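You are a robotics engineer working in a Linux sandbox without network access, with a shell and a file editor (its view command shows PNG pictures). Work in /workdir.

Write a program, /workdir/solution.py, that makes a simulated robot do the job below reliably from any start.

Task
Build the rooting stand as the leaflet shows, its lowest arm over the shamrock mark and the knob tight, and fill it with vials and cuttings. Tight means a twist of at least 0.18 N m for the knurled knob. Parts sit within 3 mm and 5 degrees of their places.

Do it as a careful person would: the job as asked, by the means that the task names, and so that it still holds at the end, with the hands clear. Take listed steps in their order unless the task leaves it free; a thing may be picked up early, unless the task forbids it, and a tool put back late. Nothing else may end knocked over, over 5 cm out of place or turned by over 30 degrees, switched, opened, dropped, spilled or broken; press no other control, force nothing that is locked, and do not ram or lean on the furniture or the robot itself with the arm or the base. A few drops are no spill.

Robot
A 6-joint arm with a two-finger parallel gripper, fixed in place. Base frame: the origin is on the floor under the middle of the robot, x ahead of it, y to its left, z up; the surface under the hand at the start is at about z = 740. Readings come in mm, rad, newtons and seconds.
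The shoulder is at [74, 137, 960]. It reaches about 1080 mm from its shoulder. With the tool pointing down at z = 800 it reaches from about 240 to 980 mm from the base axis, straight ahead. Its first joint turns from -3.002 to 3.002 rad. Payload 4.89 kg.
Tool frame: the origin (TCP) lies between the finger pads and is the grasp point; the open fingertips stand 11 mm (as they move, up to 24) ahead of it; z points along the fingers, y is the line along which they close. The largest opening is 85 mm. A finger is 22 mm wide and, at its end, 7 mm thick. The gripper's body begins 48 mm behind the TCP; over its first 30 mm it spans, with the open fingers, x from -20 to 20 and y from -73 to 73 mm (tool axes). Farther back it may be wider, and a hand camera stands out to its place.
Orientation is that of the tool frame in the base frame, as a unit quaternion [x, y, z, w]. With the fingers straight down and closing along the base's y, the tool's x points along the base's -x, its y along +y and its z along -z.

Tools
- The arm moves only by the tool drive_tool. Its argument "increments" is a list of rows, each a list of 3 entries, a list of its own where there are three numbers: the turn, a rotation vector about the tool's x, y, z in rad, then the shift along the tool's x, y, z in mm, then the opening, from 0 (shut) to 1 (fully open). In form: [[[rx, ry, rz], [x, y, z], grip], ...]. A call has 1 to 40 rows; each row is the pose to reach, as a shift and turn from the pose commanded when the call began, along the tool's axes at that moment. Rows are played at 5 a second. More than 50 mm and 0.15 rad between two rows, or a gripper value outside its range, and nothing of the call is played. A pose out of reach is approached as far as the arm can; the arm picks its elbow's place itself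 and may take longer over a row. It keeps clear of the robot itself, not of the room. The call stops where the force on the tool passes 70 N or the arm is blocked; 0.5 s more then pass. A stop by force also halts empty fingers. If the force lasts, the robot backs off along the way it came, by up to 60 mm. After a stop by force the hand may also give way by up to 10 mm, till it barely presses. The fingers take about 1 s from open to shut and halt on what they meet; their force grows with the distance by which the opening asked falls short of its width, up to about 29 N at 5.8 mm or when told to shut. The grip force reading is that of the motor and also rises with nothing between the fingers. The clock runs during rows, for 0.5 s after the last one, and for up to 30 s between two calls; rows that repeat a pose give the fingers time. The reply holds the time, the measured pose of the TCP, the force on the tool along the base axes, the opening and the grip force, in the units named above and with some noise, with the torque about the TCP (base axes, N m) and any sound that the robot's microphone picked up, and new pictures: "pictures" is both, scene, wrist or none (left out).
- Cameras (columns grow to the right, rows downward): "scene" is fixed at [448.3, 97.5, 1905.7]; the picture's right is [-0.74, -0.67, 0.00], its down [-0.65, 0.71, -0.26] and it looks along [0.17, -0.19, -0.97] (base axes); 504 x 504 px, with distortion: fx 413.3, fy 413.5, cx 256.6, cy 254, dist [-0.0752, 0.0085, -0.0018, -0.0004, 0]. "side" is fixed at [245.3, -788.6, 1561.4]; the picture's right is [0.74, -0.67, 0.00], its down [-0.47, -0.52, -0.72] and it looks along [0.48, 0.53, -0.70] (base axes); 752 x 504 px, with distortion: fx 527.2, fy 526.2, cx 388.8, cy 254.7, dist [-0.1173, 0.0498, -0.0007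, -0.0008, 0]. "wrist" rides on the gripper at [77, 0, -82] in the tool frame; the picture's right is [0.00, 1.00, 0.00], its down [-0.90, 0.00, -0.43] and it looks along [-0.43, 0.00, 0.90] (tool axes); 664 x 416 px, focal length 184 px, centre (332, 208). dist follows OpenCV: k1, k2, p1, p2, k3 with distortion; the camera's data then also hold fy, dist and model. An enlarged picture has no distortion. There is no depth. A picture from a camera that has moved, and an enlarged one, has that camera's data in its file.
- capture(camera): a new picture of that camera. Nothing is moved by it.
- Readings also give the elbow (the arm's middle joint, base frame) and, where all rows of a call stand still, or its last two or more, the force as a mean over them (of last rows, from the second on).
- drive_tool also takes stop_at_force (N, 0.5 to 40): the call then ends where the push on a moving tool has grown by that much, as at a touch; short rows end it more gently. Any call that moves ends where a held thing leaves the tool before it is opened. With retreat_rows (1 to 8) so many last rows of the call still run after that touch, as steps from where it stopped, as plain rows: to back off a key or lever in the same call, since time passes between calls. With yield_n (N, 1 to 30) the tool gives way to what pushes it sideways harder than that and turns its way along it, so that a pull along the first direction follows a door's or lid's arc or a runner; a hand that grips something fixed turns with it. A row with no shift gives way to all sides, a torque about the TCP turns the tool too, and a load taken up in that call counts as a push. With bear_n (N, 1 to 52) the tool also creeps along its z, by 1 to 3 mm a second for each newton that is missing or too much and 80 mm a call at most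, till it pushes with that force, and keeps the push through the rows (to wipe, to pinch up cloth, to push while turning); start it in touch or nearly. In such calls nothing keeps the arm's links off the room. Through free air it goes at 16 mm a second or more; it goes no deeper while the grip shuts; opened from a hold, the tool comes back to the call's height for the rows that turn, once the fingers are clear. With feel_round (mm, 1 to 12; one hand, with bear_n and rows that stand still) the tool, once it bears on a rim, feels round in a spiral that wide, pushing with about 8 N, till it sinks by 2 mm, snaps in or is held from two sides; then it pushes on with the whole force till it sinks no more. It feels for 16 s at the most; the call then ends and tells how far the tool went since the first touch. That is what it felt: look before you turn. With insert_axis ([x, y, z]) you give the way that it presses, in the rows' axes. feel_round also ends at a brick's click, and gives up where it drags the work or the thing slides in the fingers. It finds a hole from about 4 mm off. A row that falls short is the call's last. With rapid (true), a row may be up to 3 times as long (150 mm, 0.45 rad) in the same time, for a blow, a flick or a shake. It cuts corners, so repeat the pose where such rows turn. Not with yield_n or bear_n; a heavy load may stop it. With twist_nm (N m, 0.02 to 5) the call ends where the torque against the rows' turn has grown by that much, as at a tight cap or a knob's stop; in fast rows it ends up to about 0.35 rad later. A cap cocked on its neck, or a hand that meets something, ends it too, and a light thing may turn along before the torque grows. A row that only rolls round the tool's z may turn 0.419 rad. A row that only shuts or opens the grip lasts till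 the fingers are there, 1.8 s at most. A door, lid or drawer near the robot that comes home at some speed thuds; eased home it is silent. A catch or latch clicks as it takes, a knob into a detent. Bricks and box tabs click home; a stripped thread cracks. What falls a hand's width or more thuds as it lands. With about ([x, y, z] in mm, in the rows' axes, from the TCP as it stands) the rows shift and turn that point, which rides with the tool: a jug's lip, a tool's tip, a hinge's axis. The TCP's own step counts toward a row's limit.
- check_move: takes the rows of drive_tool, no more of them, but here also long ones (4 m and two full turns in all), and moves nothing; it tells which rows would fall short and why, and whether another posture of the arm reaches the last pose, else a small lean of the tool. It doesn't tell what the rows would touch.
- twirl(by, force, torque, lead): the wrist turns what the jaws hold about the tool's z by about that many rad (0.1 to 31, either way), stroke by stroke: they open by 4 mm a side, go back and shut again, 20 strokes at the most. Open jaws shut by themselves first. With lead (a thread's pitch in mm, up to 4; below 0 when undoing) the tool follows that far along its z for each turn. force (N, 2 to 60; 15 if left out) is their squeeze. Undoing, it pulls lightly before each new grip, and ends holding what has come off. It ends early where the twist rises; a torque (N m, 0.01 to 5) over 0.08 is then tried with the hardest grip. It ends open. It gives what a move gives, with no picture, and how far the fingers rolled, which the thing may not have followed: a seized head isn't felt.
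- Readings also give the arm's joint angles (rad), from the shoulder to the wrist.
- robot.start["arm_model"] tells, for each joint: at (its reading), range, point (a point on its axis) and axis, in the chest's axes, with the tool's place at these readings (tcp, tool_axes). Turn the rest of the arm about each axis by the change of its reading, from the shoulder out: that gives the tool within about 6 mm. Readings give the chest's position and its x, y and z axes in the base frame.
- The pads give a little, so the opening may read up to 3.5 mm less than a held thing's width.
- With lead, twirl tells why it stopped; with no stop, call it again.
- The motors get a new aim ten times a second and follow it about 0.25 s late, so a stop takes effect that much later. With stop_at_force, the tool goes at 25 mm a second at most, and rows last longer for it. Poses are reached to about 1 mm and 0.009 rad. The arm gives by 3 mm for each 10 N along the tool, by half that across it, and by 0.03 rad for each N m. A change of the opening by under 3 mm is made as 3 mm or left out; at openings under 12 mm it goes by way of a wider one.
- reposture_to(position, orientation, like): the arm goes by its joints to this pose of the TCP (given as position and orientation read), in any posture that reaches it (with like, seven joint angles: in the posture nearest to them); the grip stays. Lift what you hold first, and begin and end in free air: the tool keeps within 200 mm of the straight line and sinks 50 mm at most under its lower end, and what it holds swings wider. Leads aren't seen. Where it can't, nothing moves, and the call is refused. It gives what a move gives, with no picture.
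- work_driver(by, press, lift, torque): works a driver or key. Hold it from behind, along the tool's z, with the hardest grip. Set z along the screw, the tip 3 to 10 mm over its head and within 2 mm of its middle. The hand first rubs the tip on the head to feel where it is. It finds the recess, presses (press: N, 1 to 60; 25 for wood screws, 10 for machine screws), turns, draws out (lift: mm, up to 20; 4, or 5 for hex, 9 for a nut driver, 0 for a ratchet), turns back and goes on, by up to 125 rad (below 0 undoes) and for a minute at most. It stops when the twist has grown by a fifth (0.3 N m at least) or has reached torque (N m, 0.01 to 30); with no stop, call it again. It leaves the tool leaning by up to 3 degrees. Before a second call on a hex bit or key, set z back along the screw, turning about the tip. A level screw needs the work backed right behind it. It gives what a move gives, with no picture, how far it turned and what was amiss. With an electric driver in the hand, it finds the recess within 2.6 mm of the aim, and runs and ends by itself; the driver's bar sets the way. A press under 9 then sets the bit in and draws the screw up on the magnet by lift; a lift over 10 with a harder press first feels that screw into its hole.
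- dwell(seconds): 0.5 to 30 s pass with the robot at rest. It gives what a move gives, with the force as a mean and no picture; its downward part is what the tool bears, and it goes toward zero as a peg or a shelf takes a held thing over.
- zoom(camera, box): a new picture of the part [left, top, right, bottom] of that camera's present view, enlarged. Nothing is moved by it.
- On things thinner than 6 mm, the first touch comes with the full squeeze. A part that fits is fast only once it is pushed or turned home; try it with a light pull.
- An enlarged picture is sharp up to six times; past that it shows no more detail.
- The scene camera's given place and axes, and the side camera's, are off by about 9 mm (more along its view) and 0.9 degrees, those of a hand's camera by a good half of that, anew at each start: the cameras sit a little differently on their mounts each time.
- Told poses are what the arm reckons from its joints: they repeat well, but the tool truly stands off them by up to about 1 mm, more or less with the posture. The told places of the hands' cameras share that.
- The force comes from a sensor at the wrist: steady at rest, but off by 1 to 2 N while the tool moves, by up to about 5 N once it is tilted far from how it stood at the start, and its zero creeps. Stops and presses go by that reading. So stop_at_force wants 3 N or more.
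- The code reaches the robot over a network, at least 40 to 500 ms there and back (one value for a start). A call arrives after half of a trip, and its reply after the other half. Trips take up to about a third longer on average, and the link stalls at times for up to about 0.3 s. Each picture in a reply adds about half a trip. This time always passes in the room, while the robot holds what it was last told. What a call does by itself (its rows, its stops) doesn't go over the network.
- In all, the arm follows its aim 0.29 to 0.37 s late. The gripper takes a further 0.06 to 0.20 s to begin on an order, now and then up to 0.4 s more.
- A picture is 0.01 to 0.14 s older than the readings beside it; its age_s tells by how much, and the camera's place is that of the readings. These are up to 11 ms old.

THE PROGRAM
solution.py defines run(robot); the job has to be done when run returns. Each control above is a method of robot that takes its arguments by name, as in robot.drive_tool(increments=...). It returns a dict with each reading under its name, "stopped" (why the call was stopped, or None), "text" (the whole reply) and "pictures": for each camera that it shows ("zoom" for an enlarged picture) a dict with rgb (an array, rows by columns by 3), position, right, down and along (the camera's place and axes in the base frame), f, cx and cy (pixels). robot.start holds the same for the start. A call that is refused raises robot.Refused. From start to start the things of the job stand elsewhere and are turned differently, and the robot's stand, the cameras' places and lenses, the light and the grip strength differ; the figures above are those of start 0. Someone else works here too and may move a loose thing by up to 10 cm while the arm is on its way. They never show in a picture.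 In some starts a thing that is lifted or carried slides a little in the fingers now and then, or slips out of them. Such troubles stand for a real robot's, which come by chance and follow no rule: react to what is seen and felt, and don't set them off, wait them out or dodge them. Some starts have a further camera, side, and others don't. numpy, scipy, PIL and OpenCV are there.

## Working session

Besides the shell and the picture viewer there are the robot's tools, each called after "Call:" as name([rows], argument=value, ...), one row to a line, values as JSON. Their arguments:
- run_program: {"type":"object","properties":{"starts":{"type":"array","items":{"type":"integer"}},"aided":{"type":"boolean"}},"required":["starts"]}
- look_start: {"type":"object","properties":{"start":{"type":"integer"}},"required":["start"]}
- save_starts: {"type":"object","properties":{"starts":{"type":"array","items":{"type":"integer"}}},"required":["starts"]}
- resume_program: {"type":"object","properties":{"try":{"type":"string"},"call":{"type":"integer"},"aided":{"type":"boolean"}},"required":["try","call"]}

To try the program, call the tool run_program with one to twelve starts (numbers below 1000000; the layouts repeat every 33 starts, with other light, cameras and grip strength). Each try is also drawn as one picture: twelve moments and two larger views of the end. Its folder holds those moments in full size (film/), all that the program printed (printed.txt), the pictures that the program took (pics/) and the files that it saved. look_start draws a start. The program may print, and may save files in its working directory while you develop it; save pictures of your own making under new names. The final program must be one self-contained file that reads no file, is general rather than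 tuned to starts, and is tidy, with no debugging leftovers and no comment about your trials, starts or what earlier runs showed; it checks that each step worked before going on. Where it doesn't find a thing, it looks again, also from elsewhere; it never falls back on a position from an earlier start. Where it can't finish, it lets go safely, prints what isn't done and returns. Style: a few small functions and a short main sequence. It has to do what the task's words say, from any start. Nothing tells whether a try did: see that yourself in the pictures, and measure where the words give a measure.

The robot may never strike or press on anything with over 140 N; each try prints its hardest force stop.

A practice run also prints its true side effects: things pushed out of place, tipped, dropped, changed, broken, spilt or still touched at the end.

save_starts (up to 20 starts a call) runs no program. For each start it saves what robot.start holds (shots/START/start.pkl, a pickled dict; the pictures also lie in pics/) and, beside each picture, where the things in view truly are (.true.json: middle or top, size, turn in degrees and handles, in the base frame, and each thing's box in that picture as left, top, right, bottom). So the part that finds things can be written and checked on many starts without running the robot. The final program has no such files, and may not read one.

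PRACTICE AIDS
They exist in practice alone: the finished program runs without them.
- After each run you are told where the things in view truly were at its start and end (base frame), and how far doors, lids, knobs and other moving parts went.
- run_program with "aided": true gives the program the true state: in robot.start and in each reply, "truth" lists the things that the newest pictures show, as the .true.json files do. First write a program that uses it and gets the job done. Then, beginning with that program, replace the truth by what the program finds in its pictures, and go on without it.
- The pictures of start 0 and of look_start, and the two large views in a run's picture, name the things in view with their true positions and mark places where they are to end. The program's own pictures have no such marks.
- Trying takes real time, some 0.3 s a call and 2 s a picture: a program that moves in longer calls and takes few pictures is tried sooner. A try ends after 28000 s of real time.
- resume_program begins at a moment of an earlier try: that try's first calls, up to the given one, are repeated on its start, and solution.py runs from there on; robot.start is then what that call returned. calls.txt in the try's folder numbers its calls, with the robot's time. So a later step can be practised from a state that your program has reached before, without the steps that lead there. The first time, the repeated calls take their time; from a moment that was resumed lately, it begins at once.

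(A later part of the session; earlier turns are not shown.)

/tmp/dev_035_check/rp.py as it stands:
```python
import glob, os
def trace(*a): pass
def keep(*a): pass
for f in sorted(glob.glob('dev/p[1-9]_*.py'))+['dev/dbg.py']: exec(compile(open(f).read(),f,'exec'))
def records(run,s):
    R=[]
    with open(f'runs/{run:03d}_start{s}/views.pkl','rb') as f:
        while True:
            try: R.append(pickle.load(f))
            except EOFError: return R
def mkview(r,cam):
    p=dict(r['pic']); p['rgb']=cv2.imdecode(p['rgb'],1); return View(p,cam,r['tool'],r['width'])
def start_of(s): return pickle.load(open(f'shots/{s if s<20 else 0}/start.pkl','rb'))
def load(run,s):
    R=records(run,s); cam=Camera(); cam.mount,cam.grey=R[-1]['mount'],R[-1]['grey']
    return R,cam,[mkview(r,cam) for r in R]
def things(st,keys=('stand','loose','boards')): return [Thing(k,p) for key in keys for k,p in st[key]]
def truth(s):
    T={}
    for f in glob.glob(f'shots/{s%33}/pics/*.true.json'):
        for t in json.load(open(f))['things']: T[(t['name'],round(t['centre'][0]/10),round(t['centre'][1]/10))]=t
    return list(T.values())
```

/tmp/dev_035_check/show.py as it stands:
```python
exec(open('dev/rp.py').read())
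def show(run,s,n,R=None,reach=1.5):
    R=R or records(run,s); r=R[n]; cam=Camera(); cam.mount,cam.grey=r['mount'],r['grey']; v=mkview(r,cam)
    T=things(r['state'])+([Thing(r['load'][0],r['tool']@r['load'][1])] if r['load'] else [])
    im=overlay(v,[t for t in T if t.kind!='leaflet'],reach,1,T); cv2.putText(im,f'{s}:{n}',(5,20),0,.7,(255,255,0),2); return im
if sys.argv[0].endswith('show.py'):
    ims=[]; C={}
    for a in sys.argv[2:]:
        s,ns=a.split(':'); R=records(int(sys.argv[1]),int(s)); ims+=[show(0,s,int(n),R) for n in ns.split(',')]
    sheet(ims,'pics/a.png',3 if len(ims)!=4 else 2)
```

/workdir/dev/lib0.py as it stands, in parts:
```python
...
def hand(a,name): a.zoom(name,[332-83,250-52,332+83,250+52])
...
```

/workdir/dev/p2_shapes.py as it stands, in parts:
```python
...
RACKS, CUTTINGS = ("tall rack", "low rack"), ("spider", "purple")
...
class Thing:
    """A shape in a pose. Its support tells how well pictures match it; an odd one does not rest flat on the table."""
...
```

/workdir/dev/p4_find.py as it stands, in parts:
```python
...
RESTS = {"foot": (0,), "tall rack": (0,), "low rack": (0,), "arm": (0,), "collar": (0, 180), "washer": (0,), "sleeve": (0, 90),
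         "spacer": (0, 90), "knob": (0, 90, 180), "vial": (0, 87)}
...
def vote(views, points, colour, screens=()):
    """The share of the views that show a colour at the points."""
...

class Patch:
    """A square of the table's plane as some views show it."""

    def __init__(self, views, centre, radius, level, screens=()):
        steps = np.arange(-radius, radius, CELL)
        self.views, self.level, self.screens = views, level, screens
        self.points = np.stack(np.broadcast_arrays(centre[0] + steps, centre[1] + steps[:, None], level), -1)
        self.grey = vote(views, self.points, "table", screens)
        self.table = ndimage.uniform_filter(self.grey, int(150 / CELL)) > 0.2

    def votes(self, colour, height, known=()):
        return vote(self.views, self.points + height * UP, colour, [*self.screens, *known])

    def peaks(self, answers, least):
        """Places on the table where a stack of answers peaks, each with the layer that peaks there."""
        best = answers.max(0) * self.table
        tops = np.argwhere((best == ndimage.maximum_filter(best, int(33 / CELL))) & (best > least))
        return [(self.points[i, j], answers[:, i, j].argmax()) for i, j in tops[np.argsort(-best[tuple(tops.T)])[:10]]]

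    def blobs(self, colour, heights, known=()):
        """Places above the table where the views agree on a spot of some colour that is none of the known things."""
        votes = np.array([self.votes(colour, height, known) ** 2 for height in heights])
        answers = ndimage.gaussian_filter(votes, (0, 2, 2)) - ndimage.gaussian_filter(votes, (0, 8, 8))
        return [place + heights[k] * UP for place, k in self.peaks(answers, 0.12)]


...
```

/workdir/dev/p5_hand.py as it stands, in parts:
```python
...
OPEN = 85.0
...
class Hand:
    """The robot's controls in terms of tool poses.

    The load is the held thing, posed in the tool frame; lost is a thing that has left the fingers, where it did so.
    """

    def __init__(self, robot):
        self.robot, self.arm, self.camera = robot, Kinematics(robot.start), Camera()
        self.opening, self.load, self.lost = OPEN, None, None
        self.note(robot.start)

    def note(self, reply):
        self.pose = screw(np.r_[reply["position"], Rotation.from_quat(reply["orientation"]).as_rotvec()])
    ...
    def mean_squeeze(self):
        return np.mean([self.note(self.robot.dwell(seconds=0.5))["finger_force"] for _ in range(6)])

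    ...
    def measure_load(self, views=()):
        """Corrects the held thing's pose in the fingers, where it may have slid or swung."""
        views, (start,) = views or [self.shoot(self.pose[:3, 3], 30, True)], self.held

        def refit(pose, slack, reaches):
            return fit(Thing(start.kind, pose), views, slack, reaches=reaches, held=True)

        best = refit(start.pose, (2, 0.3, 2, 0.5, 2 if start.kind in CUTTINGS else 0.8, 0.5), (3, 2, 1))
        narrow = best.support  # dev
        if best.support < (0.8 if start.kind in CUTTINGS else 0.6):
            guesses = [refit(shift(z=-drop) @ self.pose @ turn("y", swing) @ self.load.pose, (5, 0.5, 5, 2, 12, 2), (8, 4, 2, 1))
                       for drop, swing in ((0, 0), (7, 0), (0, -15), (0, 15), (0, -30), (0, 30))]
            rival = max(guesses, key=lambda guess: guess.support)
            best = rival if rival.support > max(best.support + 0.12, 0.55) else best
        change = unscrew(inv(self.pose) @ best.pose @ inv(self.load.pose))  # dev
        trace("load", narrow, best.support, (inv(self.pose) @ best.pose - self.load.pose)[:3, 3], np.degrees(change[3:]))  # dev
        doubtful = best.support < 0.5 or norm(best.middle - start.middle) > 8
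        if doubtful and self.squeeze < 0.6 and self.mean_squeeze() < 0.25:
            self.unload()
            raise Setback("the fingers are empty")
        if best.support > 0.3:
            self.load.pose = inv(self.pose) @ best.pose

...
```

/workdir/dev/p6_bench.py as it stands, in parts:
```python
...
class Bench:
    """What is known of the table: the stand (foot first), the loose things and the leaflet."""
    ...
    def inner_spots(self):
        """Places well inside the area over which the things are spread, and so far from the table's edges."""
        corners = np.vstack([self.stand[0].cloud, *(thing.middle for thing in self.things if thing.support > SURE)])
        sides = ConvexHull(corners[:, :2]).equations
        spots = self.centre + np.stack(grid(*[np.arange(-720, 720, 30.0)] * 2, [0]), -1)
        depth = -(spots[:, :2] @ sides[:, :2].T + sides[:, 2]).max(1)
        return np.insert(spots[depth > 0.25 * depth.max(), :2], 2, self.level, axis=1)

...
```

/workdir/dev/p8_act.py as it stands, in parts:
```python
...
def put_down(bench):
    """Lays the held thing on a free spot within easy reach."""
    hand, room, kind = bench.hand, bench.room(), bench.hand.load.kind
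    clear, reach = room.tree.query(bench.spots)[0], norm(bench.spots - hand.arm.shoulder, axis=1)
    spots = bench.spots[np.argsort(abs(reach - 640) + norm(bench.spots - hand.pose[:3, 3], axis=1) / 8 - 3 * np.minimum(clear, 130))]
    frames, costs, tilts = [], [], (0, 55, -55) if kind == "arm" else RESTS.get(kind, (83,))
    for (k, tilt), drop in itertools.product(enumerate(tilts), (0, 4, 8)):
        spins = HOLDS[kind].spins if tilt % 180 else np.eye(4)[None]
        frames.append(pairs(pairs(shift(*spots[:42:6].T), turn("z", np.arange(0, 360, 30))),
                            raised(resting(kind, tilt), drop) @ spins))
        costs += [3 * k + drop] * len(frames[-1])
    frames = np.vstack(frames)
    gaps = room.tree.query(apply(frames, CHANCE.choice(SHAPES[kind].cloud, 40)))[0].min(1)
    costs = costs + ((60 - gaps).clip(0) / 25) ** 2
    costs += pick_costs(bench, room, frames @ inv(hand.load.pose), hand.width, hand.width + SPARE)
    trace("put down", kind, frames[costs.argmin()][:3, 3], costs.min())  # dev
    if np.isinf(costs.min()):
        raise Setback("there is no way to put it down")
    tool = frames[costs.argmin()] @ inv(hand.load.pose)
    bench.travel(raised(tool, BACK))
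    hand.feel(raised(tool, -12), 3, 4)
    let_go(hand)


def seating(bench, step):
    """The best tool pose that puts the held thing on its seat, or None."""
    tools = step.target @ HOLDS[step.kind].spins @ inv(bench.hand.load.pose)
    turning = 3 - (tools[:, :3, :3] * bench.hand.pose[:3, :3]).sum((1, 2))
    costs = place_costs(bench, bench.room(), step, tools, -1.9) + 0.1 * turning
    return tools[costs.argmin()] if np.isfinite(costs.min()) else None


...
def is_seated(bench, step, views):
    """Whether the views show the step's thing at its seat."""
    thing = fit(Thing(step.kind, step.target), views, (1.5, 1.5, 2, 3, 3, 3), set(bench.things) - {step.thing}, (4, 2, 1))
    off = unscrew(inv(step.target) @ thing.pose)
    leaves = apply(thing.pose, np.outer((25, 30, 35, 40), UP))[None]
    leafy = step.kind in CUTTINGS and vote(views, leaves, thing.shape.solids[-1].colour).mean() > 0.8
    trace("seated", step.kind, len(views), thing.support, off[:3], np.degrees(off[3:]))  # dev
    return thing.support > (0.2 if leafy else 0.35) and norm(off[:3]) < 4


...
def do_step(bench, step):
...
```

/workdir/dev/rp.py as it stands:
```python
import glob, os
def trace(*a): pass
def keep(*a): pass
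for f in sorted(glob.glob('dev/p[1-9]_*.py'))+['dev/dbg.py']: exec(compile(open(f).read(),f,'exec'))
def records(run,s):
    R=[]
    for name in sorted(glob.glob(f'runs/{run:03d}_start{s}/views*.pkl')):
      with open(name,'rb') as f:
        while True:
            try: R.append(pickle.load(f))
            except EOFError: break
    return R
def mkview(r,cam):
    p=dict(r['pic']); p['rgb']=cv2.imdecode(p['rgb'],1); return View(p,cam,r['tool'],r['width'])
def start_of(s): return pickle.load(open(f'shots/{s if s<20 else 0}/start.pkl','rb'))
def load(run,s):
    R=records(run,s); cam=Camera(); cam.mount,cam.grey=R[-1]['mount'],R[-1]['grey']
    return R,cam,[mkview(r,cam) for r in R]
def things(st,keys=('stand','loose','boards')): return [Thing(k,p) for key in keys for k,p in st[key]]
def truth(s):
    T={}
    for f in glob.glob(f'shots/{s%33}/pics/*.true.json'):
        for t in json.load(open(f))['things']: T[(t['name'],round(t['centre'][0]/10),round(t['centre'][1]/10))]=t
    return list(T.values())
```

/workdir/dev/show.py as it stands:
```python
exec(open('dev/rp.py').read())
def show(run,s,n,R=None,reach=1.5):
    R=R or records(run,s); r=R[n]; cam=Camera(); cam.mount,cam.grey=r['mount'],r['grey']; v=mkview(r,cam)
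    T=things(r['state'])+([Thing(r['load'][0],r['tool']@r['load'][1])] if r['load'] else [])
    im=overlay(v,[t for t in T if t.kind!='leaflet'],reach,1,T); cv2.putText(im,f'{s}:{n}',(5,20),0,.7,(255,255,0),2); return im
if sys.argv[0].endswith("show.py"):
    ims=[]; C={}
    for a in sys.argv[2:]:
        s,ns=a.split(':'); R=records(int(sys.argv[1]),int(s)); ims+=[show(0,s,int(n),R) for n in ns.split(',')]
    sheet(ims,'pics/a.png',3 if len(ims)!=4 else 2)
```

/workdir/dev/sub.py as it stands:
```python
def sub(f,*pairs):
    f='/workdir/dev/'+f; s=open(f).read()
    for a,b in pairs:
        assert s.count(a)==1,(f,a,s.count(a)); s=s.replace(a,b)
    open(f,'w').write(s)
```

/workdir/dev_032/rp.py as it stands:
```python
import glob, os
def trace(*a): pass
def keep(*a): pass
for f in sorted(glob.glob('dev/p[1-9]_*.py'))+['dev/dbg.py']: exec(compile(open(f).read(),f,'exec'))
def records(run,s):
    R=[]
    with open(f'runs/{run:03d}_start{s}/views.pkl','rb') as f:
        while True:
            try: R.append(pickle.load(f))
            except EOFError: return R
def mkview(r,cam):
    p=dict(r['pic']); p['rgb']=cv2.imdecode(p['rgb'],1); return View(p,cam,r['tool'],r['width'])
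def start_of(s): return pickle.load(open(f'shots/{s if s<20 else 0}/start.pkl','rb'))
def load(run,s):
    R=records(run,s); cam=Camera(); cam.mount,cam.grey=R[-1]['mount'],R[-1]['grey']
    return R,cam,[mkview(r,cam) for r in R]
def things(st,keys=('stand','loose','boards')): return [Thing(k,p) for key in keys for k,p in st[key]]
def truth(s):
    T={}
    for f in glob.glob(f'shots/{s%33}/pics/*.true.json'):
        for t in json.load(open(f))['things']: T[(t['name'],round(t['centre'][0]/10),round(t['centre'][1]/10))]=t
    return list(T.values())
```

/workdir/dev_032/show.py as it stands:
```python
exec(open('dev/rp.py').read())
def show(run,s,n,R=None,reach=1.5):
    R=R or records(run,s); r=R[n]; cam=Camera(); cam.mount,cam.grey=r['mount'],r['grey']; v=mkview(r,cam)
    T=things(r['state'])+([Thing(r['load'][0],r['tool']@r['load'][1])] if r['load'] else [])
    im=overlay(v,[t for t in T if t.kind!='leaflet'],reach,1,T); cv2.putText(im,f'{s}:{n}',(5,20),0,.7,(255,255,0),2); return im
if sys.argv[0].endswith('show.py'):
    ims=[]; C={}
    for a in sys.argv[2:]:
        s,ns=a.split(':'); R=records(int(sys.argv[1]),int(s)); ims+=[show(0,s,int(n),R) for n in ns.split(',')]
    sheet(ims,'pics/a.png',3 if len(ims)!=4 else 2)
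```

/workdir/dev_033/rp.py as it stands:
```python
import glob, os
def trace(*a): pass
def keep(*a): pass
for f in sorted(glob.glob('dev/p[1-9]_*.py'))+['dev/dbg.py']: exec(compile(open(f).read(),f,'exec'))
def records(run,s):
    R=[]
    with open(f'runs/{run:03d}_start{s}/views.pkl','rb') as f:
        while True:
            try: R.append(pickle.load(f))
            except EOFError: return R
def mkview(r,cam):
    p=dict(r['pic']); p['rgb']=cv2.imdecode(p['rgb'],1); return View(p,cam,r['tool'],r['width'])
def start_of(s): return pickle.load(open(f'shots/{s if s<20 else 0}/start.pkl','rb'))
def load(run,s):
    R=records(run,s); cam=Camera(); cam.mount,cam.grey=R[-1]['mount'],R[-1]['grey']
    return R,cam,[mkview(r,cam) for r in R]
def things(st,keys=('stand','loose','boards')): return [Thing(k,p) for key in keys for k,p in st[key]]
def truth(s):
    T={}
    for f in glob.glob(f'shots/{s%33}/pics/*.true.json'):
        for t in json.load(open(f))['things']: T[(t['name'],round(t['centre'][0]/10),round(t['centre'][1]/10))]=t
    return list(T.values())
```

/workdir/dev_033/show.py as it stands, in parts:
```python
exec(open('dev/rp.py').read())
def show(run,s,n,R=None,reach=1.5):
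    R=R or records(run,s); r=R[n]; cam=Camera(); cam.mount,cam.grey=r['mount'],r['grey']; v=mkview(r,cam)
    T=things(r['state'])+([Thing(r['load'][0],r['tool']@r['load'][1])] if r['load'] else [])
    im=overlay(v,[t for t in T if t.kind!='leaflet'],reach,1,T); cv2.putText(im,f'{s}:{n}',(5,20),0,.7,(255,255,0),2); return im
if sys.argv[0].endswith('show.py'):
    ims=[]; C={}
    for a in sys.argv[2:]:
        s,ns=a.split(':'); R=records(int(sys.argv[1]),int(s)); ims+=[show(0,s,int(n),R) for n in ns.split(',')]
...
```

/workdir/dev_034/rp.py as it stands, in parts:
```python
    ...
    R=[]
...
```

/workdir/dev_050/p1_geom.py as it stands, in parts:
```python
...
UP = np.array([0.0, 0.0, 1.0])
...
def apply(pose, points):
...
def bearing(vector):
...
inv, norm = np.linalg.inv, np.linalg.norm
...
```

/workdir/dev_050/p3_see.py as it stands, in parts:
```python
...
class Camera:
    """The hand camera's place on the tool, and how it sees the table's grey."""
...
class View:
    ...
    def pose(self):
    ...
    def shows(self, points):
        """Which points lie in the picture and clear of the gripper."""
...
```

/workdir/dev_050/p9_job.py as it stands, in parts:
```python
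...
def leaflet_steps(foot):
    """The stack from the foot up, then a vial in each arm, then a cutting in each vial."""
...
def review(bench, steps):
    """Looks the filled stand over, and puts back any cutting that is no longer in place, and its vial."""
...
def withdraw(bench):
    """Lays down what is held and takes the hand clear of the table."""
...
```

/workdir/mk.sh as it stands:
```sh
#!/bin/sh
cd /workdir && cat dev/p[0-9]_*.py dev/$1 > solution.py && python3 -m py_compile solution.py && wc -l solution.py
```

```bash
cd /workdir && cat > dev/t51.py <<'E'
exec(open('dev/rp.py').read())
import re
out=[]
for d in sorted(glob.glob('runs/05[13]_start*')):
    run,s=int(d[5:8]),int(d.split('start')[1])
    for r in records(run,s):
        if r['load'] and r['load'][0] in CUTTINGS:
            cam=Camera(); cam.mount,cam.grey=r['mount'],r['grey']; v=mkview(r,cam)
            t=Thing(r['load'][0],r['tool']@r['load'][1])
            g=inv(r['load'][1]); tilt=round(bearing([-g[2,2],g[2,0]]))
            pts=apply(t.pose,np.outer((25,30,35,40),UP))[None]
            out.append((run,s,r['n'],t.kind,tilt,vote([v],pts,t.shape.solids[-1].colour).mean(),v.shows(pts).mean()))
a=np.array([o[4:] for o in out])
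for name,m in (('neg',a[:,0]<0),('pos',a[:,0]>0)):
    print(name,m.sum(),np.percentile(a[m,1],[0,5,25,50,75]).round(2),np.percentile(a[m,2],[0,5,25,50,75]).round(2))
for o in out:
    if o[1]==106 and o[2]>142: print(o)
E
python3 dev/t51.py; grep -l "fingers are empty\|slipped out" runs/0[45]*/printed.txt | while read f; do echo $f $(grep "empty\|slipped" $f | tr '\n' ';'); done
```

```text
neg 250 [0.   0.22 0.93 1.   1.  ] [0. 1. 1. 1. 1.]
pos 149 [0.   0.89 1.   1.   1.  ] [0.5 1.  1.  1.  1. ]
(53, 106, 143, 'purple', 81, np.float32(1.0), np.float64(1.0))
(53, 106, 144, 'purple', 80, np.float32(1.0), np.float64(1.0))
(53, 106, 145, 'purple', 80, np.float32(1.0), np.float64(1.0))
(53, 106, 146, 'purple', 80, np.float32(1.0), np.float64(1.0))
(53, 106, 147, 'purple', 69, np.float32(1.0), np.float64(1.0))
(53, 106, 148, 'purple', 69, np.float32(1.0), np.float64(1.0))
(53, 106, 149, 'purple', 69, np.float32(1.0), np.float64(1.0))
(53, 106, 156, 'purple', 99, np.float32(1.0), np.float64(1.0))
(53, 106, 157, 'purple', 98, np.float32(0.052720387), np.float64(1.0))
(53, 106, 158, 'purple', 98, np.float32(0.038128287), np.float64(1.0))
(53, 106, 159, 'purple', 98, np.float32(1.0), np.float64(1.0))
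runs/045_start52/printed.txt 4 arm it slipped out;
runs/050_start35/printed.txt 1 sleeve it slipped out;17 spider the fingers are empty;
runs/050_start36/printed.txt 0 collar it slipped out;4 arm it slipped out;
runs/050_start80/printed.txt 8 arm it slipped out;16 purple the fingers are empty;17 spider the fingers are empty;
runs/050_start85/printed.txt 8 arm it slipped out;
runs/051_start100/printed.txt 0 collar it slipped out;16 purple the fingers are empty;18 purple the fingers are empty;
runs/051_start101/printed.txt 6 arm it slipped out;
runs/051_start108/printed.txt 6 arm it slipped out;
runs/051_start110/printed.txt 9 washer it slipped out;
runs/051_start117/printed.txt 7 spacer it slipped out;
runs/051_start74/printed.txt 0 collar it slipped out;15 spider the fingers are empty;
runs/051_start80/printed.txt 1 sleeve it slipped out;
runs/053_start106/printed.txt 18 purple the fingers are empty;
runs/053_start111/printed.txt 2 arm it slipped out;
runs/053_start99/printed.txt 0 collar it slipped out;12 vial it slipped out;13 vial it slipped out;17 spider the fingers are empty;
```

```bash
cd /workdir && cat > dev/t52.py <<'E'
exec(open('dev/rp.py').read())
import re
for d in sorted(glob.glob('runs/05[013]_start*')):
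    run,s=int(d[5:8]),int(d.split('start')[1]); L=open(d+'/trace.txt').read().split('\n'); R=None
    for i,l in enumerate(L):
        if 'fingers are empty' in l:
            n=[int(x.split()[-1]) for x in L[:i] if ' view ' in x][-1]
            R=R or records(run,s); r=R[n]
            cam=Camera(); cam.mount,cam.grey=r['mount'],r['grey']; v=mkview(r,cam)
            t=Thing(r['load'][0],r['tool']@r['load'][1])
            g=inv(r['load'][1]); tilt=round(bearing([-g[2,2],g[2,0]]))
            pts=apply(t.pose,np.outer((25,30,35,40),UP))[None]
            print(run,s,n,t.kind,tilt,vote([v],pts,t.shape.solids[-1].colour).mean(), [x for x in L[:i] if 'play' in x][-1][-170:])
            print('    ',[x for x in L[:i] if ' load ' in x][-1])
E
python3 dev/t52.py; python3 dev/show.py 53 106:156,157,158,159
```

```text
50 35 141 spider 63 0.0 , -0.0, -0.0] F [-0.9, 0.2, -0.3] T [-0.05 -0.09 -0.05] w 24.50 0.00 t 1284.40 stopped in row 9: the held thing left the tool; the commanded pose is now the measured one 
     2258 load 0.00 0.00 [0.0, -0.0, 0.0] [-0.0, -0.0, 0.0]
50 80 138 purple -58 0.0 2269   play 6 [665.50 -330.00 988.90] miss [-0.33, -0.14, -0.62] [-0.16, -0.26, -0.24] F [1.9, 1.6, 3.1] T [0.02 0.57 -0.17] w 24.40 0.10 t 1183.80  
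     2271 load 0.05 0.05 [-0.61, -0.01, -0.07] [0.0, -0.19, -0.01]
50 80 153 spider -99 0.0 , 0.03, -0.08] F [-0.9, 0.0, 0.0] T [-0.01 -0.13 0.07] w 24.40 0.00 t 1294.90 stopped in row 30: the held thing left the tool; the commanded pose is now the measured one 
     2361 load 0.00 0.00 [-0.0, 0.0, -0.0] [0.0, 0.0, -0.0]
51 100 128 purple 90 0.25 1709   play 9 12 [502.60 492.40 826.60] miss [-0.23, -0.37, 0.05] [-0.03, -0.03, 0.1] F [-1.7, -1.1, -3.5] T [-0.16 -0.28 0.18] w 25.00 0.00 t 1079.30  
     1711 load 0.01 0.01 [-0.34, 0.01, -0.23] [-0.0, -0.06, -0.0]
51 100 150 purple 98 0.0 -50.83, -61.46] F [0.6, -0.4, -0.3] T [0.10 0.08 -0.03] w 24.30 0.00 t 1239.90 stopped in row 7: the held thing left the tool; the commanded pose is now the measured one 
     1895 load 0.00 0.00 [0.0, -0.0, 0.0] [0.0, -0.0, 0.0]
51 74 129 spider -63 0.0 0.0, 0.0, -0.0] F [1.4, -1.0, -2.2] T [0.25 0.11 0.11] w 24.70 0.00 t 1108.30 stopped in row 10: the held thing left the tool; the commanded pose is now the measured one 
     2021 load 0.12 0.12 [1.32, -0.01, 1.16] [0.0, -0.39, -0.01]
53 106 149 purple 69 1.0 1937   play 8 [277.00 555.00 1005.40] miss [0.29, 0.06, 0.24] [0.05, -0.05, -0.3] F [-0.4, 2.5, -0.3] T [-0.27 -0.02 0.24] w 24.40 0.00 t 1276.40  
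     1938 load 0.31 0.31 [0.79, -0.1, 0.82] [0.04, 0.18, 0.11]
53 99 160 spider -63 1.0 2172   play 10 12 [648.60 145.40 813.70] miss [0.2, 0.02, 0.5] [0.0, 0.0, 0.0] F [-0.4, 0.8, -0.2] T [-0.10 -0.04 0.01] w 25.20 0.10 t 1374.70  
     2173 load 0.19 0.19 [2.22, -0.01, 1.11] [0.0, -0.24, -0.01]
```

View /workdir/pics/a.png

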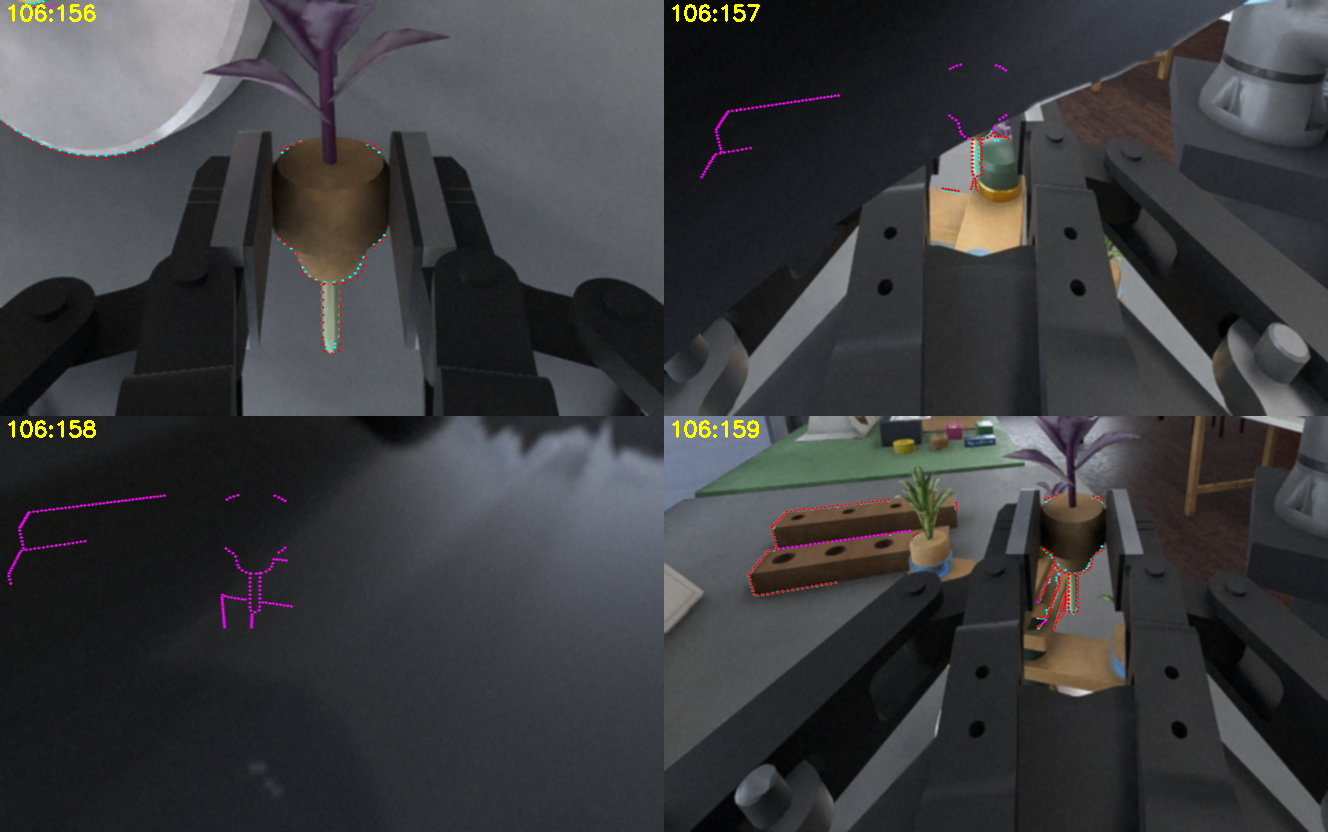

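```bash
cd /workdir && python3 dev/show.py 53 99:158,159,160,161; grep -B14 -A3 "fingers are empty" runs/053_start99/trace.txt | cut -c1-220
```

```text
2155 view 158
2155 homing 0.94 True [-0.04, 0.26, -0.69] []
2156   play 9 [657.90 157.90 811.10] miss [-0.64, -0.85, -0.26] [-0.01, -0.08, 0.18] F [-0.6, 0.5, 0.7] T [-0.01 -0.10 0.03] w 40.00 0.10 t 1355.90  
2157 view 159
2157 homing 0.90 True [0.12, 0.61, -0.55] []
2158   play 3 [653.60 154.30 797.20] miss [0.41, 0.24, -0.11] [-0.26, -0.08, -0.28] F [-1.2, 1.0, 0.6] T [-0.09 -0.17 0.04] w 40.00 0.00 t 1357.80  
2160   play 8 5 [648.80 145.70 769.20] miss [-0.27, 0.11, -0.43] [0.11, 0.16, -0.11] F [-0.6, 0.7, 1.5] T [-0.02 -0.08 0.02] w 40.00 0.10 t 1360.20  
2161   play 3 [648.80 145.70 769.10] miss [-0.04, 0.0, 0.09] [-0.19, -0.05, 0.49] F [-0.9, 0.5, 1.1] T [-0.01 -0.13 0.02] w 32.10 0.00 t 1361.80  
2162   play 3 [648.80 145.70 769.10] miss [-0.0, -0.0, 0.0] [0.0, 0.0, 0.0] F [-0.7, 1.0, 0.8] T [-0.09 -0.10 0.04] w 28.00 0.00 t 1363.30  
2163   play 3 [648.80 145.70 769.20] miss [0.04, -0.0, -0.09] [0.12, 0.04, -0.08] F [-0.4, 1.1, 1.3] T [-0.09 -0.07 0.02] w 25.20 0.10 t 1364.80  
2170 pinch 24.70 25.20 True
2172   play 10 12 [648.60 145.40 813.70] miss [0.2, 0.02, 0.5] [0.0, 0.0, 0.0] F [-0.4, 0.8, -0.2] T [-0.10 -0.04 0.01] w 25.20 0.10 t 1374.70  
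2173 view 160
2173 load 0.19 0.19 [2.22, -0.01, 1.11] [0.0, -0.24, -0.01]
2177 SETBACK the fingers are empty
2177 STEP 17 spider 2
2180   play 21 [609.40 46.00 955.00] miss [0.02, 0.26, -0.17] [0.12, 0.14, -0.2] F [1.7, -0.4, 2.4] T [-0.12 0.21 0.14] w 48.00 0.10 t 1387.70  
2181   play 6 [609.30 21.10 987.00] miss [0.25, -0.34, -0.21] [0.04, 0.32, -0.36] F [2.4, -0.2, 2.3] T [-0.17 0.33 0.26] w 48.00 0.00 t 1389.80  
```

View /workdir/pics/a.png

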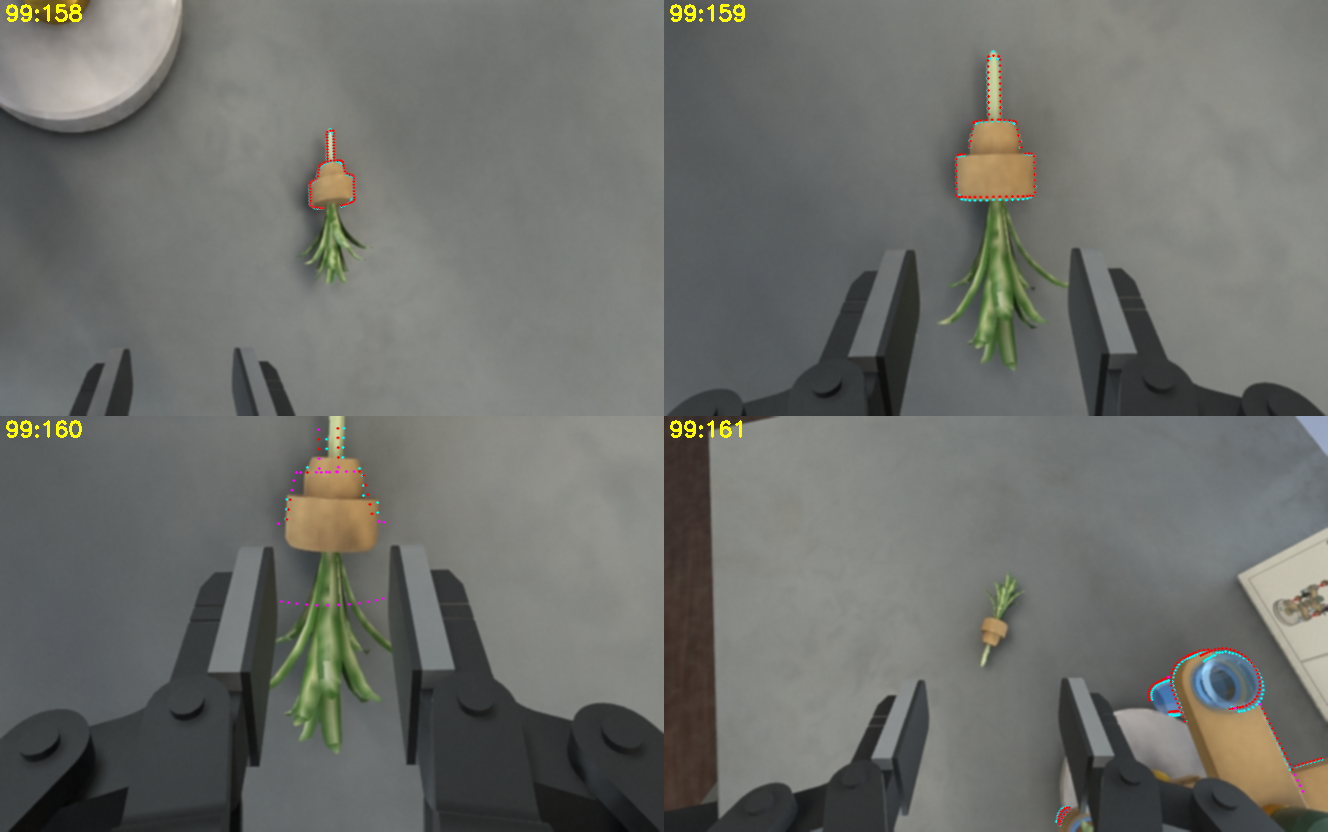

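```bash
cd /workdir && python3 - <<'E'
exec(open('dev/sub.py').read())
sub('p4_find.py',('''class Patch:
''','''def shows_leaves(views, thing):
    """Whether the thing is an upright cutting whose leaves the views show."""
    leaves = apply(thing.pose, np.outer((25, 30, 35, 40), UP))[None]
    return thing.kind in CUTTINGS and thing.pose[2, 2] > 0.5 and vote(views, leaves, thing.shape.solids[-1].colour).mean() > 0.8


class Patch:
'''))
sub('p5_hand.py',
('''    The load is the held thing, posed in the tool frame; lost is a thing that has left the fingers, where it did so.
''','''    The load is the held thing, posed in the tool frame; it is slack if it has slid off the pads and hangs on the fingers.
    Lost is a thing that has left the fingers, where it did so.
'''),
('''self.opening, self.load, self.lost = OPEN, None, None''','''self.opening, self.load, self.slack, self.lost = OPEN, None, False, None'''),
('''        if doubtful and self.squeeze < 0.6 and self.mean_squeeze() < 0.25:
''','''        self.slack = self.squeeze < 0.6 and self.mean_squeeze() < 0.25
        trace("SLACK", doubtful, shows_leaves(views[-1:], start)) if self.slack else 0  # dev
        if self.slack and doubtful and not shows_leaves(views[-1:], start):
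'''))
sub('p8_act.py',
('''    """Lays the held thing on a free spot within easy reach."""''','''    """Lays the held thing on a free spot within easy reach; a slack one is kept upright and let go just above it."""'''),
('''    frames, costs, tilts = [], [], (0, 55, -55) if kind == "arm" else RESTS.get(kind, (83,))
    for (k, tilt), drop in itertools.product(enumerate(tilts), (0, 4, 8)):
''','''    frames, costs, tilts = [], [], (0, 55, -55) if kind == "arm" else RESTS.get(kind, (0 if hand.slack else 83,))
    for (k, tilt), drop in itertools.product(enumerate(tilts), (30, 60, 100) if hand.slack else (0, 4, 8)):
'''),
('''    return tools[costs.argmin()] if np.isfinite(costs.min()) else None
''','''    return tools[costs.argmin()] if np.isfinite(costs.min()) and not bench.hand.slack else None
'''),
('''    leaves = apply(thing.pose, np.outer((25, 30, 35, 40), UP))[None]
    leafy = step.kind in CUTTINGS and vote(views, leaves, thing.shape.solids[-1].colour).mean() > 0.8
''',''),
('''thing.support > (0.2 if leafy else 0.35)''','''thing.support > (0.2 if shows_leaves(views, thing) else 0.35)'''))
E
python3 - <<'E'
import glob,re
for f in sorted(glob.glob('/workdir/runs/0[4-5]*_start*/trace.txt')):
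    kind=None; seq=[]
    for l in open(f):
        m=re.search(r'STEP \d+ (\w+)',l)
        if m:
            if kind in('spider','purple') and len(seq)>1: print(f[14:-10],kind,seq)
            kind=m[1]; seq=[]
        if ' slid ' in l: seq.append(l.split('slid')[1].strip())
E
```

```text
050_start74 spider ['[-0.04, -0.24, 29.4] [-0.3, 0.0, 1.1]', '[0.06, -0.14, 1.9] [-1.0, -0.4, 1.9]']
053_start106 purple ['[-0.2, 0.19, 23.21] [0.3, -0.4, 0.4]', '[0.1, 0.29, 23.41] [0.0, 0.0, 0.3]']
```

```bash
cd /workdir && ls shots | tr '\n' ' '; cat > dev/main_dangle.py <<'E'


def run(robot):
    global _BENCH
    R = []
    with open('/workdir/runs/053_start106/views2.pkl', 'rb') as f:
        while True:
            try: R.append(pickle.load(f))
            except EOFError: break
    r = [r for r in R if r['n'] == 144][0]; st = r['state']
    first = pickle.load(open('/workdir/shots/106/start.pkl', 'rb'))
    class Proxy:
        start = {**first, **{k: v for k, v in robot.start.items() if k in ('position', 'orientation', 'width', 'force', 'finger_force')}}
        def __getattr__(self, k): return getattr(robot, k)
    bench = _BENCH = Bench(Hand(Proxy())); hand = bench.hand
    hand.camera.mount, hand.camera.grey = r['mount'], r['grey']; bench.level = st['level']
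    bench.stand, bench.loose, bench.boards = ([Thing(k, p) for k, p in st[key]] for key in ('stand', 'loose', 'boards'))
    for t in bench.things: t.support = .8
    first_things = [Thing(k, p) for k, p in pickle.load(open('/workdir/dev/first106.pkl', 'rb'))]
    for t in first_things: t.support = .8
    keep_loose, bench.loose = bench.loose, first_things
    bench.spots = bench.inner_spots(); bench.loose = keep_loose
    steps = leaflet_steps(bench.stand[0])
    for step, thing in zip(steps[:18], bench.stand[1:]):
        step.thing = thing
    hand.load, hand.opening = Thing(*r['load']), 24.7
    steps[18].tries = 2
    do_step(bench, steps[18])
    review(bench, steps)
    withdraw(bench)
E
python3 - <<'E'
exec(open('dev/rp.py').read())
import pickle
R=records(53,106)
r=[r for r in R if r['state'] and r['state']['loose']][0]
pickle.dump(r['state']['loose'],open('dev/first106.pkl','wb')); print(len(r['state']['loose']), [k for k,p in R[144]['state']['stand']])
E
./mk.sh main_dangle.py
```

```text
0 1 10 11 12 13 14 15 16 17 18 19 2 3 4 5 52 6 7 8 9 21 ['foot', 'collar', 'sleeve', 'arm', 'spacer', 'arm', 'spacer', 'arm', 'spacer', 'arm', 'washer', 'knob', 'vial', 'vial', 'vial', 'vial', 'spider', 'purple', 'spider']
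1720 solution.py
```

Call:
save_starts(starts=[106])

```text
shots/106: start.pkl, pics/000_scene.true.json, pics/000_wrist.true.json, pics/000_side.true.json
```

Call:
resume_program(try="053_start106", call=544)

```text
start 106: the program ran to its end; ended at 1380 s after 69 calls; force stops 0; side effects: rs cutting3 broken; picture: runs/055_start106/film.png
truly, at the start (base frame, mm): marble foot middle [310.0, 432.0, 838.0], turned -74.0 degrees; foot collar middle [473.0, 651.0, 746.0], turned 151.0 degrees; long sleeve middle [73.0, 591.0, 760.0], turned 179.0 degrees; oak arm middle [40.0, 729.0, 746.0], turned 137.0 degrees; spacer ring middle [528.0, 612.0, 748.0], turned -177.0 degrees; oak arm middle [213.0, 684.0, 746.0], turned -8.0 degrees; spacer ring middle [333.0, 882.0, 748.0], turned 75.0 degrees; oak arm middle [371.0, 786.0, 746.0], turned -61.0 degrees; spacer ring middle [327.0, 650.0, 748.0], turned -101.0 degrees; oak arm middle [189.0, 926.0, 746.0], turned -92.0 degrees; top washer middle [385.0, 570.0, 744.0], turned -106.0 degrees; blue vial middle [481.0, 487.0, 776.0], turned -49.0 degrees; spider plantlet middle [890.0, 257.0, 753.0], turned -126.0 degrees; blue vial middle [473.0, 210.0, 776.0], turned -106.0 degrees; purple cutting middle [484.0, 408.0, 757.0], turned 160.0 degrees; blue vial middle [548.0, 501.0, 776.0], turned 149.0 degrees
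truly, at the end (base frame, mm): marble foot middle [310.0, 432.0, 838.0], turned -75.0 degrees; foot collar middle [310.0, 432.0, 772.0], turned 136.0 degrees; long sleeve middle [310.0, 432.0, 798.0], turned -171.0 degrees; oak arm middle [321.0, 396.0, 852.0], turned -74.0 degrees; spacer ring middle [310.0, 432.0, 894.0], turned -169.0 degrees; oak arm middle [274.0, 422.0, 824.0], turned -165.0 degrees; spacer ring middle [311.0, 433.0, 838.0], turned -25.0 degrees; oak arm middle [346.0, 443.0, 880.0], turned 15.0 degrees; spacer ring middle [310.0, 433.0, 866.0], turned -86.0 degrees; oak arm middle [300.0, 469.0, 908.0], turned 105.0 degrees; top washer middle [310.0, 432.0, 918.0], turned -104.0 degrees; blue vial middle [383.0, 453.0, 862.0], turned -76.0 degrees; spider plantlet middle [380.0, 451.0, 914.0], turned 61.0 degrees; blue vial middle [239.0, 413.0, 806.0], turned 15.0 degrees; purple cutting middle [291.0, 508.0, 942.0], turned 81.0 degrees; blue vial middle [330.0, 360.0, 834.0], turned 147.0 degrees
```

```bash
cd /workdir && cat runs/055_start106/printed.txt; cut -c1-230 runs/055_start106/trace.txt | head -70; grep -i -c "thud" runs/055_start106/trace.txt; grep -i "thud\|crack\|snap" runs/053_start106/trace.txt | cut -c1-300
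```

```text
1194 STEP 18 purple 0
1195   play 4 [287.80 518.60 1036.60] miss [-0.02, 0.35, -0.61] [0.08, 0.02, -0.02] F [-2.3, 0.1, 1.0] T [-0.02 0.07 0.31] w 24.40 0.10 t 1252.40  
1196 view 0
1198   play 5 [327.50 548.10 999.40] miss [-0.26, -0.44, 0.43] [0.08, 0.02, -0.02] F [-2.5, -0.6, 0.9] T [-0.02 0.06 0.35] w 24.40 0.10 t 1254.60  
1199 view 1
1201   play 8 [239.50 526.60 1000.10] miss [0.67, 0.13, -0.76] [-0.22, -0.16, -0.03] F [-2.1, -0.2, 0.5] T [-0.06 0.05 0.29] w 24.40 0.10 t 1257.30  
1201 view 2
1202 stand 0.57 [0.91, -0.37, -0.04] 0.11
1202 host 0.00 [0.0, -0.0, 0.0] [0.0, 0.0, -0.0]
1202 load 0.38 0.59 [-0.41, -0.24, -2.35] [-0.11, 10.99, 0.38]
1207 SLACK False True
1208 put down purple [147.51, 607.98, 802.89] 30.00
1211   play 14 [154.90 611.70 867.10] miss [-0.12, -0.75, 0.14] [-0.07, -0.03, 0.06] F [-0.3, 2.9, -1.3] T [-0.33 0.07 0.29] w 24.40 0.00 t 1269.10  
1214   play 19 4 [154.60 612.40 809.90] miss [-0.34, 0.01, 0.13] [-0.07, -0.03, 0.06] F [-0.1, 2.8, -1.6] T [-0.34 0.12 0.27] w 24.40 0.00 t 1273.80  
1216   play 3 [154.50 612.40 809.90] miss [0.03, 0.05, 0.08] [-0.0, -0.0, -0.0] F [0.1, 2.9, -1.5] T [-0.35 0.12 0.28] w 48.40 0.10 t 1275.80  
1217   play 3 [154.50 612.40 809.90] miss [0.0, 0.0, -0.0] [-0.0, -0.0, -0.0] F [-0.2, 3.2, -1.7] T [-0.38 0.13 0.33] w 48.40 0.00 t 1277.20  
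1218   play 7 [190.90 633.30 826.00] miss [0.06, 0.02, 0.04] [-0.0, -0.0, -0.0] F [-0.2, 3.0, -1.7] T [-0.37 0.13 0.30] w 48.40 0.00 t 1279.50  
1219   play 13 [241.90 536.90 977.20] miss [-0.57, 0.45, -0.06] [0.21, 0.2, 0.06] F [1.0, 1.0, -2.1] T [0.01 0.22 0.10] w 48.40 0.00 t 1283.00  
1220 view 3
1221   play 11 [63.10 622.30 991.30] miss [0.75, 0.1, -0.12] [-0.14, -0.33, -0.05] F [0.3, -0.3, 0.3] T [0.04 0.05 0.00] w 48.40 0.20 t 1286.30  
1222 view 4
1224   play 15 [133.70 523.90 990.40] miss [0.38, -0.35, 0.78] [-0.16, 0.01, -0.16] F [-0.2, 0.4, 0.5] T [-0.08 -0.02 0.00] w 48.40 0.00 t 1290.40  
1224 view 5
1226   play 15 [231.40 593.80 991.50] miss [0.24, 0.07, -0.32] [-0.35, -0.09, 0.07] F [-1.0, 0.2, 0.5] T [-0.05 -0.14 -0.01] w 48.40 0.10 t 1294.50  
1227 view 6
1228 map [[foot [310.0, 432.0, 838.0] 0.57] [collar [310.0, 433.0, 772.0] 0.80] [sleeve [310.0, 432.0, 798.0] 0.80] [arm [274.0, 423.0, 824.0] 0.80] [spacer [310.0, 432.0, 838.0] 0.80] [spacer [310.0, 432.0, 866.0] 0.80] [arm [346
1228 STEP 18 purple 1
1229 choice purple [43.0, 642.0, 754.0] cost 1.19 grip 0.88 place 0.24 tilt 81 at [-14.0, 0.0, 17.0]
1231   play 19 [143.60 567.90 912.90] miss [-0.51, 0.89, 0.21] [-0.31, -0.13, 0.08] F [-0.3, -0.2, 0.2] T [0.01 -0.01 0.01] w 40.50 0.00 t 1301.40  
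1232   play 5 [130.30 558.50 901.40] miss [-0.61, -0.75, 0.16] [0.4, -0.03, -0.3] F [0.1, -0.3, 0.3] T [0.05 0.03 0.02] w 40.50 0.00 t 1303.20  
1233 view 7
1233 homing 0.85 True [0.25, 0.11, -0.2] []
1234   play 8 [35.20 641.50 813.10] miss [-0.3, 0.89, -0.42] [-0.31, -0.14, 0.12] F [-0.6, -0.5, 0.8] T [0.05 -0.03 0.03] w 40.50 0.00 t 1305.90  
1234 view 8
1234 homing 0.78 True [0.46, 0.58, -1.05] []
1235   play 3 [39.10 642.60 797.40] miss [0.3, 0.27, -0.25] [-0.01, -0.14, -0.06] F [-0.4, -0.6, 0.9] T [0.06 -0.02 0.03] w 40.50 0.00 t 1307.60  
1236   play 8 5 [44.70 642.70 767.50] miss [-0.34, -0.23, 0.16] [-0.01, -0.14, -0.06] F [-0.2, -0.8, 0.9] T [0.09 0.01 0.03] w 40.50 0.00 t 1310.10  
1237   play 3 [44.70 642.70 767.50] miss [-0.0, 0.0, 0.0] [-0.06, 0.57, -0.0] F [0.0, -0.7, 1.0] T [0.08 0.05 0.03] w 31.20 0.00 t 1311.90  
1238   play 3 [44.80 642.70 767.50] miss [-0.1, -0.02, 0.02] [-0.0, -0.0, -0.0] F [-0.4, -0.4, 0.5] T [0.05 -0.02 0.02] w 28.40 0.00 t 1313.30  
1239   play 3 [44.80 642.70 767.60] miss [-0.02, -0.0, -0.1] [-0.0, -0.0, -0.0] F [-0.1, -0.9, 0.7] T [0.12 0.00 0.03] w 24.80 1.20 t 1314.80  
1245 pinch 24.70 24.80 True
1247   play 9 12 [44.40 642.20 811.60] miss [0.55, -0.41, 0.94] [-0.0, 0.0, 0.0] F [-0.7, -0.6, -0.3] T [0.06 -0.08 0.00] w 24.80 0.60 t 1324.30  
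1248 view 9
1248 load 0.62 0.75 [-2.8, -0.02, 3.59] [-0.78, 4.42, -0.64]
1253   play 22 [284.90 519.20 1041.50] miss [1.63, 1.76, -0.15] [-0.28, 0.09, 0.58] F [-2.3, -0.4, 0.6] T [-0.04 0.05 0.29] w 24.80 0.80 t 1330.00  
1253 view 10
1255   play 5 [324.30 550.60 1004.50] miss [-0.02, 0.41, -0.13] [0.11, 0.13, -0.05] F [-2.0, -0.3, 1.3] T [0.03 0.07 0.28] w 24.80 0.70 t 1332.30  
1256 view 11
1258   play 7 [237.60 526.90 1003.60] miss [0.11, 0.29, -0.29] [0.18, 0.07, 0.0] F [-2.0, 0.2, 1.0] T [0.00 0.07 0.27] w 24.80 1.10 t 1334.80  
1259 view 12
1260 stand 0.63 [-0.11, -0.39, -0.05] 0.49
1260 host 0.00 [0.0, -0.0, 0.0] [-0.0, 0.0, 0.0]
1260 load 0.78 0.78 [0.09, 0.01, 0.03] [-0.02, 0.13, -0.09]
1262   play 5 [286.50 519.90 1001.20] miss [-0.1, -0.62, 0.4] [-0.0, -0.16, -0.19] F [-2.7, -0.2, 1.2] T [0.02 0.04 0.35] w 24.80 1.10 t 1337.70  
1272   play 24 3.50 [285.30 520.00 948.30] miss [0.2, 0.5, -0.11] [-0.1, -0.15, -0.07] F [-2.4, -0.9, 1.1] T [0.00 0.04 0.36] w 24.80 1.00 t 1343.30  
1272 slid [-0.5, -0.08, 1.92] [0.3, -0.7, -0.1]
1280   play 3 [285.30 520.00 948.30] miss [0.0, -0.0, 0.0] [0.0, -0.0, -0.0] F [-2.2, -0.8, 1.4] T [0.06 0.05 0.32] w 47.60 0.00 t 1345.20  
1281   play 3 [285.30 520.00 948.30] miss [0.0, -0.0, 0.0] [0.0, -0.0, -0.0] F [-2.2, -0.4, 0.9] T [-0.01 0.05 0.31] w 47.60 0.10 t 1346.60  
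1282   play 7 [273.90 561.60 958.10] miss [-0.34, -0.45, 0.77] [0.0, -0.0, 0.0] F [-1.9, -0.8, 0.9] T [0.00 0.04 0.27] w 47.60 0.10 t 1348.80  
1283 view 13
1283 seated purple 1 0.37 [-0.38, 1.92, 0.86] [0.91, 0.21, 0.12]
1285   play 21 [349.40 371.50 1061.70] miss [0.82, 0.6, 0.42] [0.21, -0.01, -0.07] F [0.4, 1.8, -1.4] T [-0.17 0.10 0.12] w 47.60 0.00 t 1354.30  
1286   play 6 [361.70 345.80 1068.50] miss [0.25, -0.94, -0.22] [-0.34, 0.27, -0.0] F [0.8, -0.1, -1.4] T [0.13 0.08 0.03] w 47.60 0.00 t 1356.30  
1287 view 14
1288   play 11 [256.80 466.20 1083.20] miss [-0.19, 0.13, 0.6] [0.08, -0.14, -0.02] F [0.0, -0.4, 0.2] T [0.04 -0.01 -0.01] w 47.60 0.10 t 1359.60  
1289 view 15
1291   play 9 [231.40 414.20 1077.50] miss [0.09, 0.44, -0.01] [0.08, 0.04, 0.23] F [-0.3, 0.0, 0.6] T [-0.01 -0.02 0.00] w 47.60 0.10 t 1362.50  
1291 view 16
1292   play 9 [277.50 378.70 1084.20] miss [0.02, -0.59, -0.4] [0.1, 0.06, -0.14] F [-0.2, -0.4, 0.8] T [0.02 -0.02 0.00] w 47.60 0.10 t 1365.40  
1293 view 17
0
```

```bash
cd /workdir && printf 'def run(robot):\n    pass\n' > solution.py; sed -n 526,545p runs/053_start106/calls.txt
```

```text
526 1217.7 s drive_tool
527 1217.8 s zoom
528 1220.5 s drive_tool
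529 1220.7 s zoom
530 1222.2 s drive_tool
531 1224.7 s drive_tool
532 1226.3 s drive_tool
533 1227.8 s drive_tool
534 1229.2 s drive_tool
535 1230.4 s dwell
536 1231.5 s dwell
537 1232.7 s dwell
538 1233.8 s dwell
539 1235.0 s dwell
540 1236.3 s dwell
541 1238.9 s drive_tool
542 1239.1 s zoom
543 1246.5 s drive_tool
544 1250.7 s drive_tool
545 1250.8 s zoom
```

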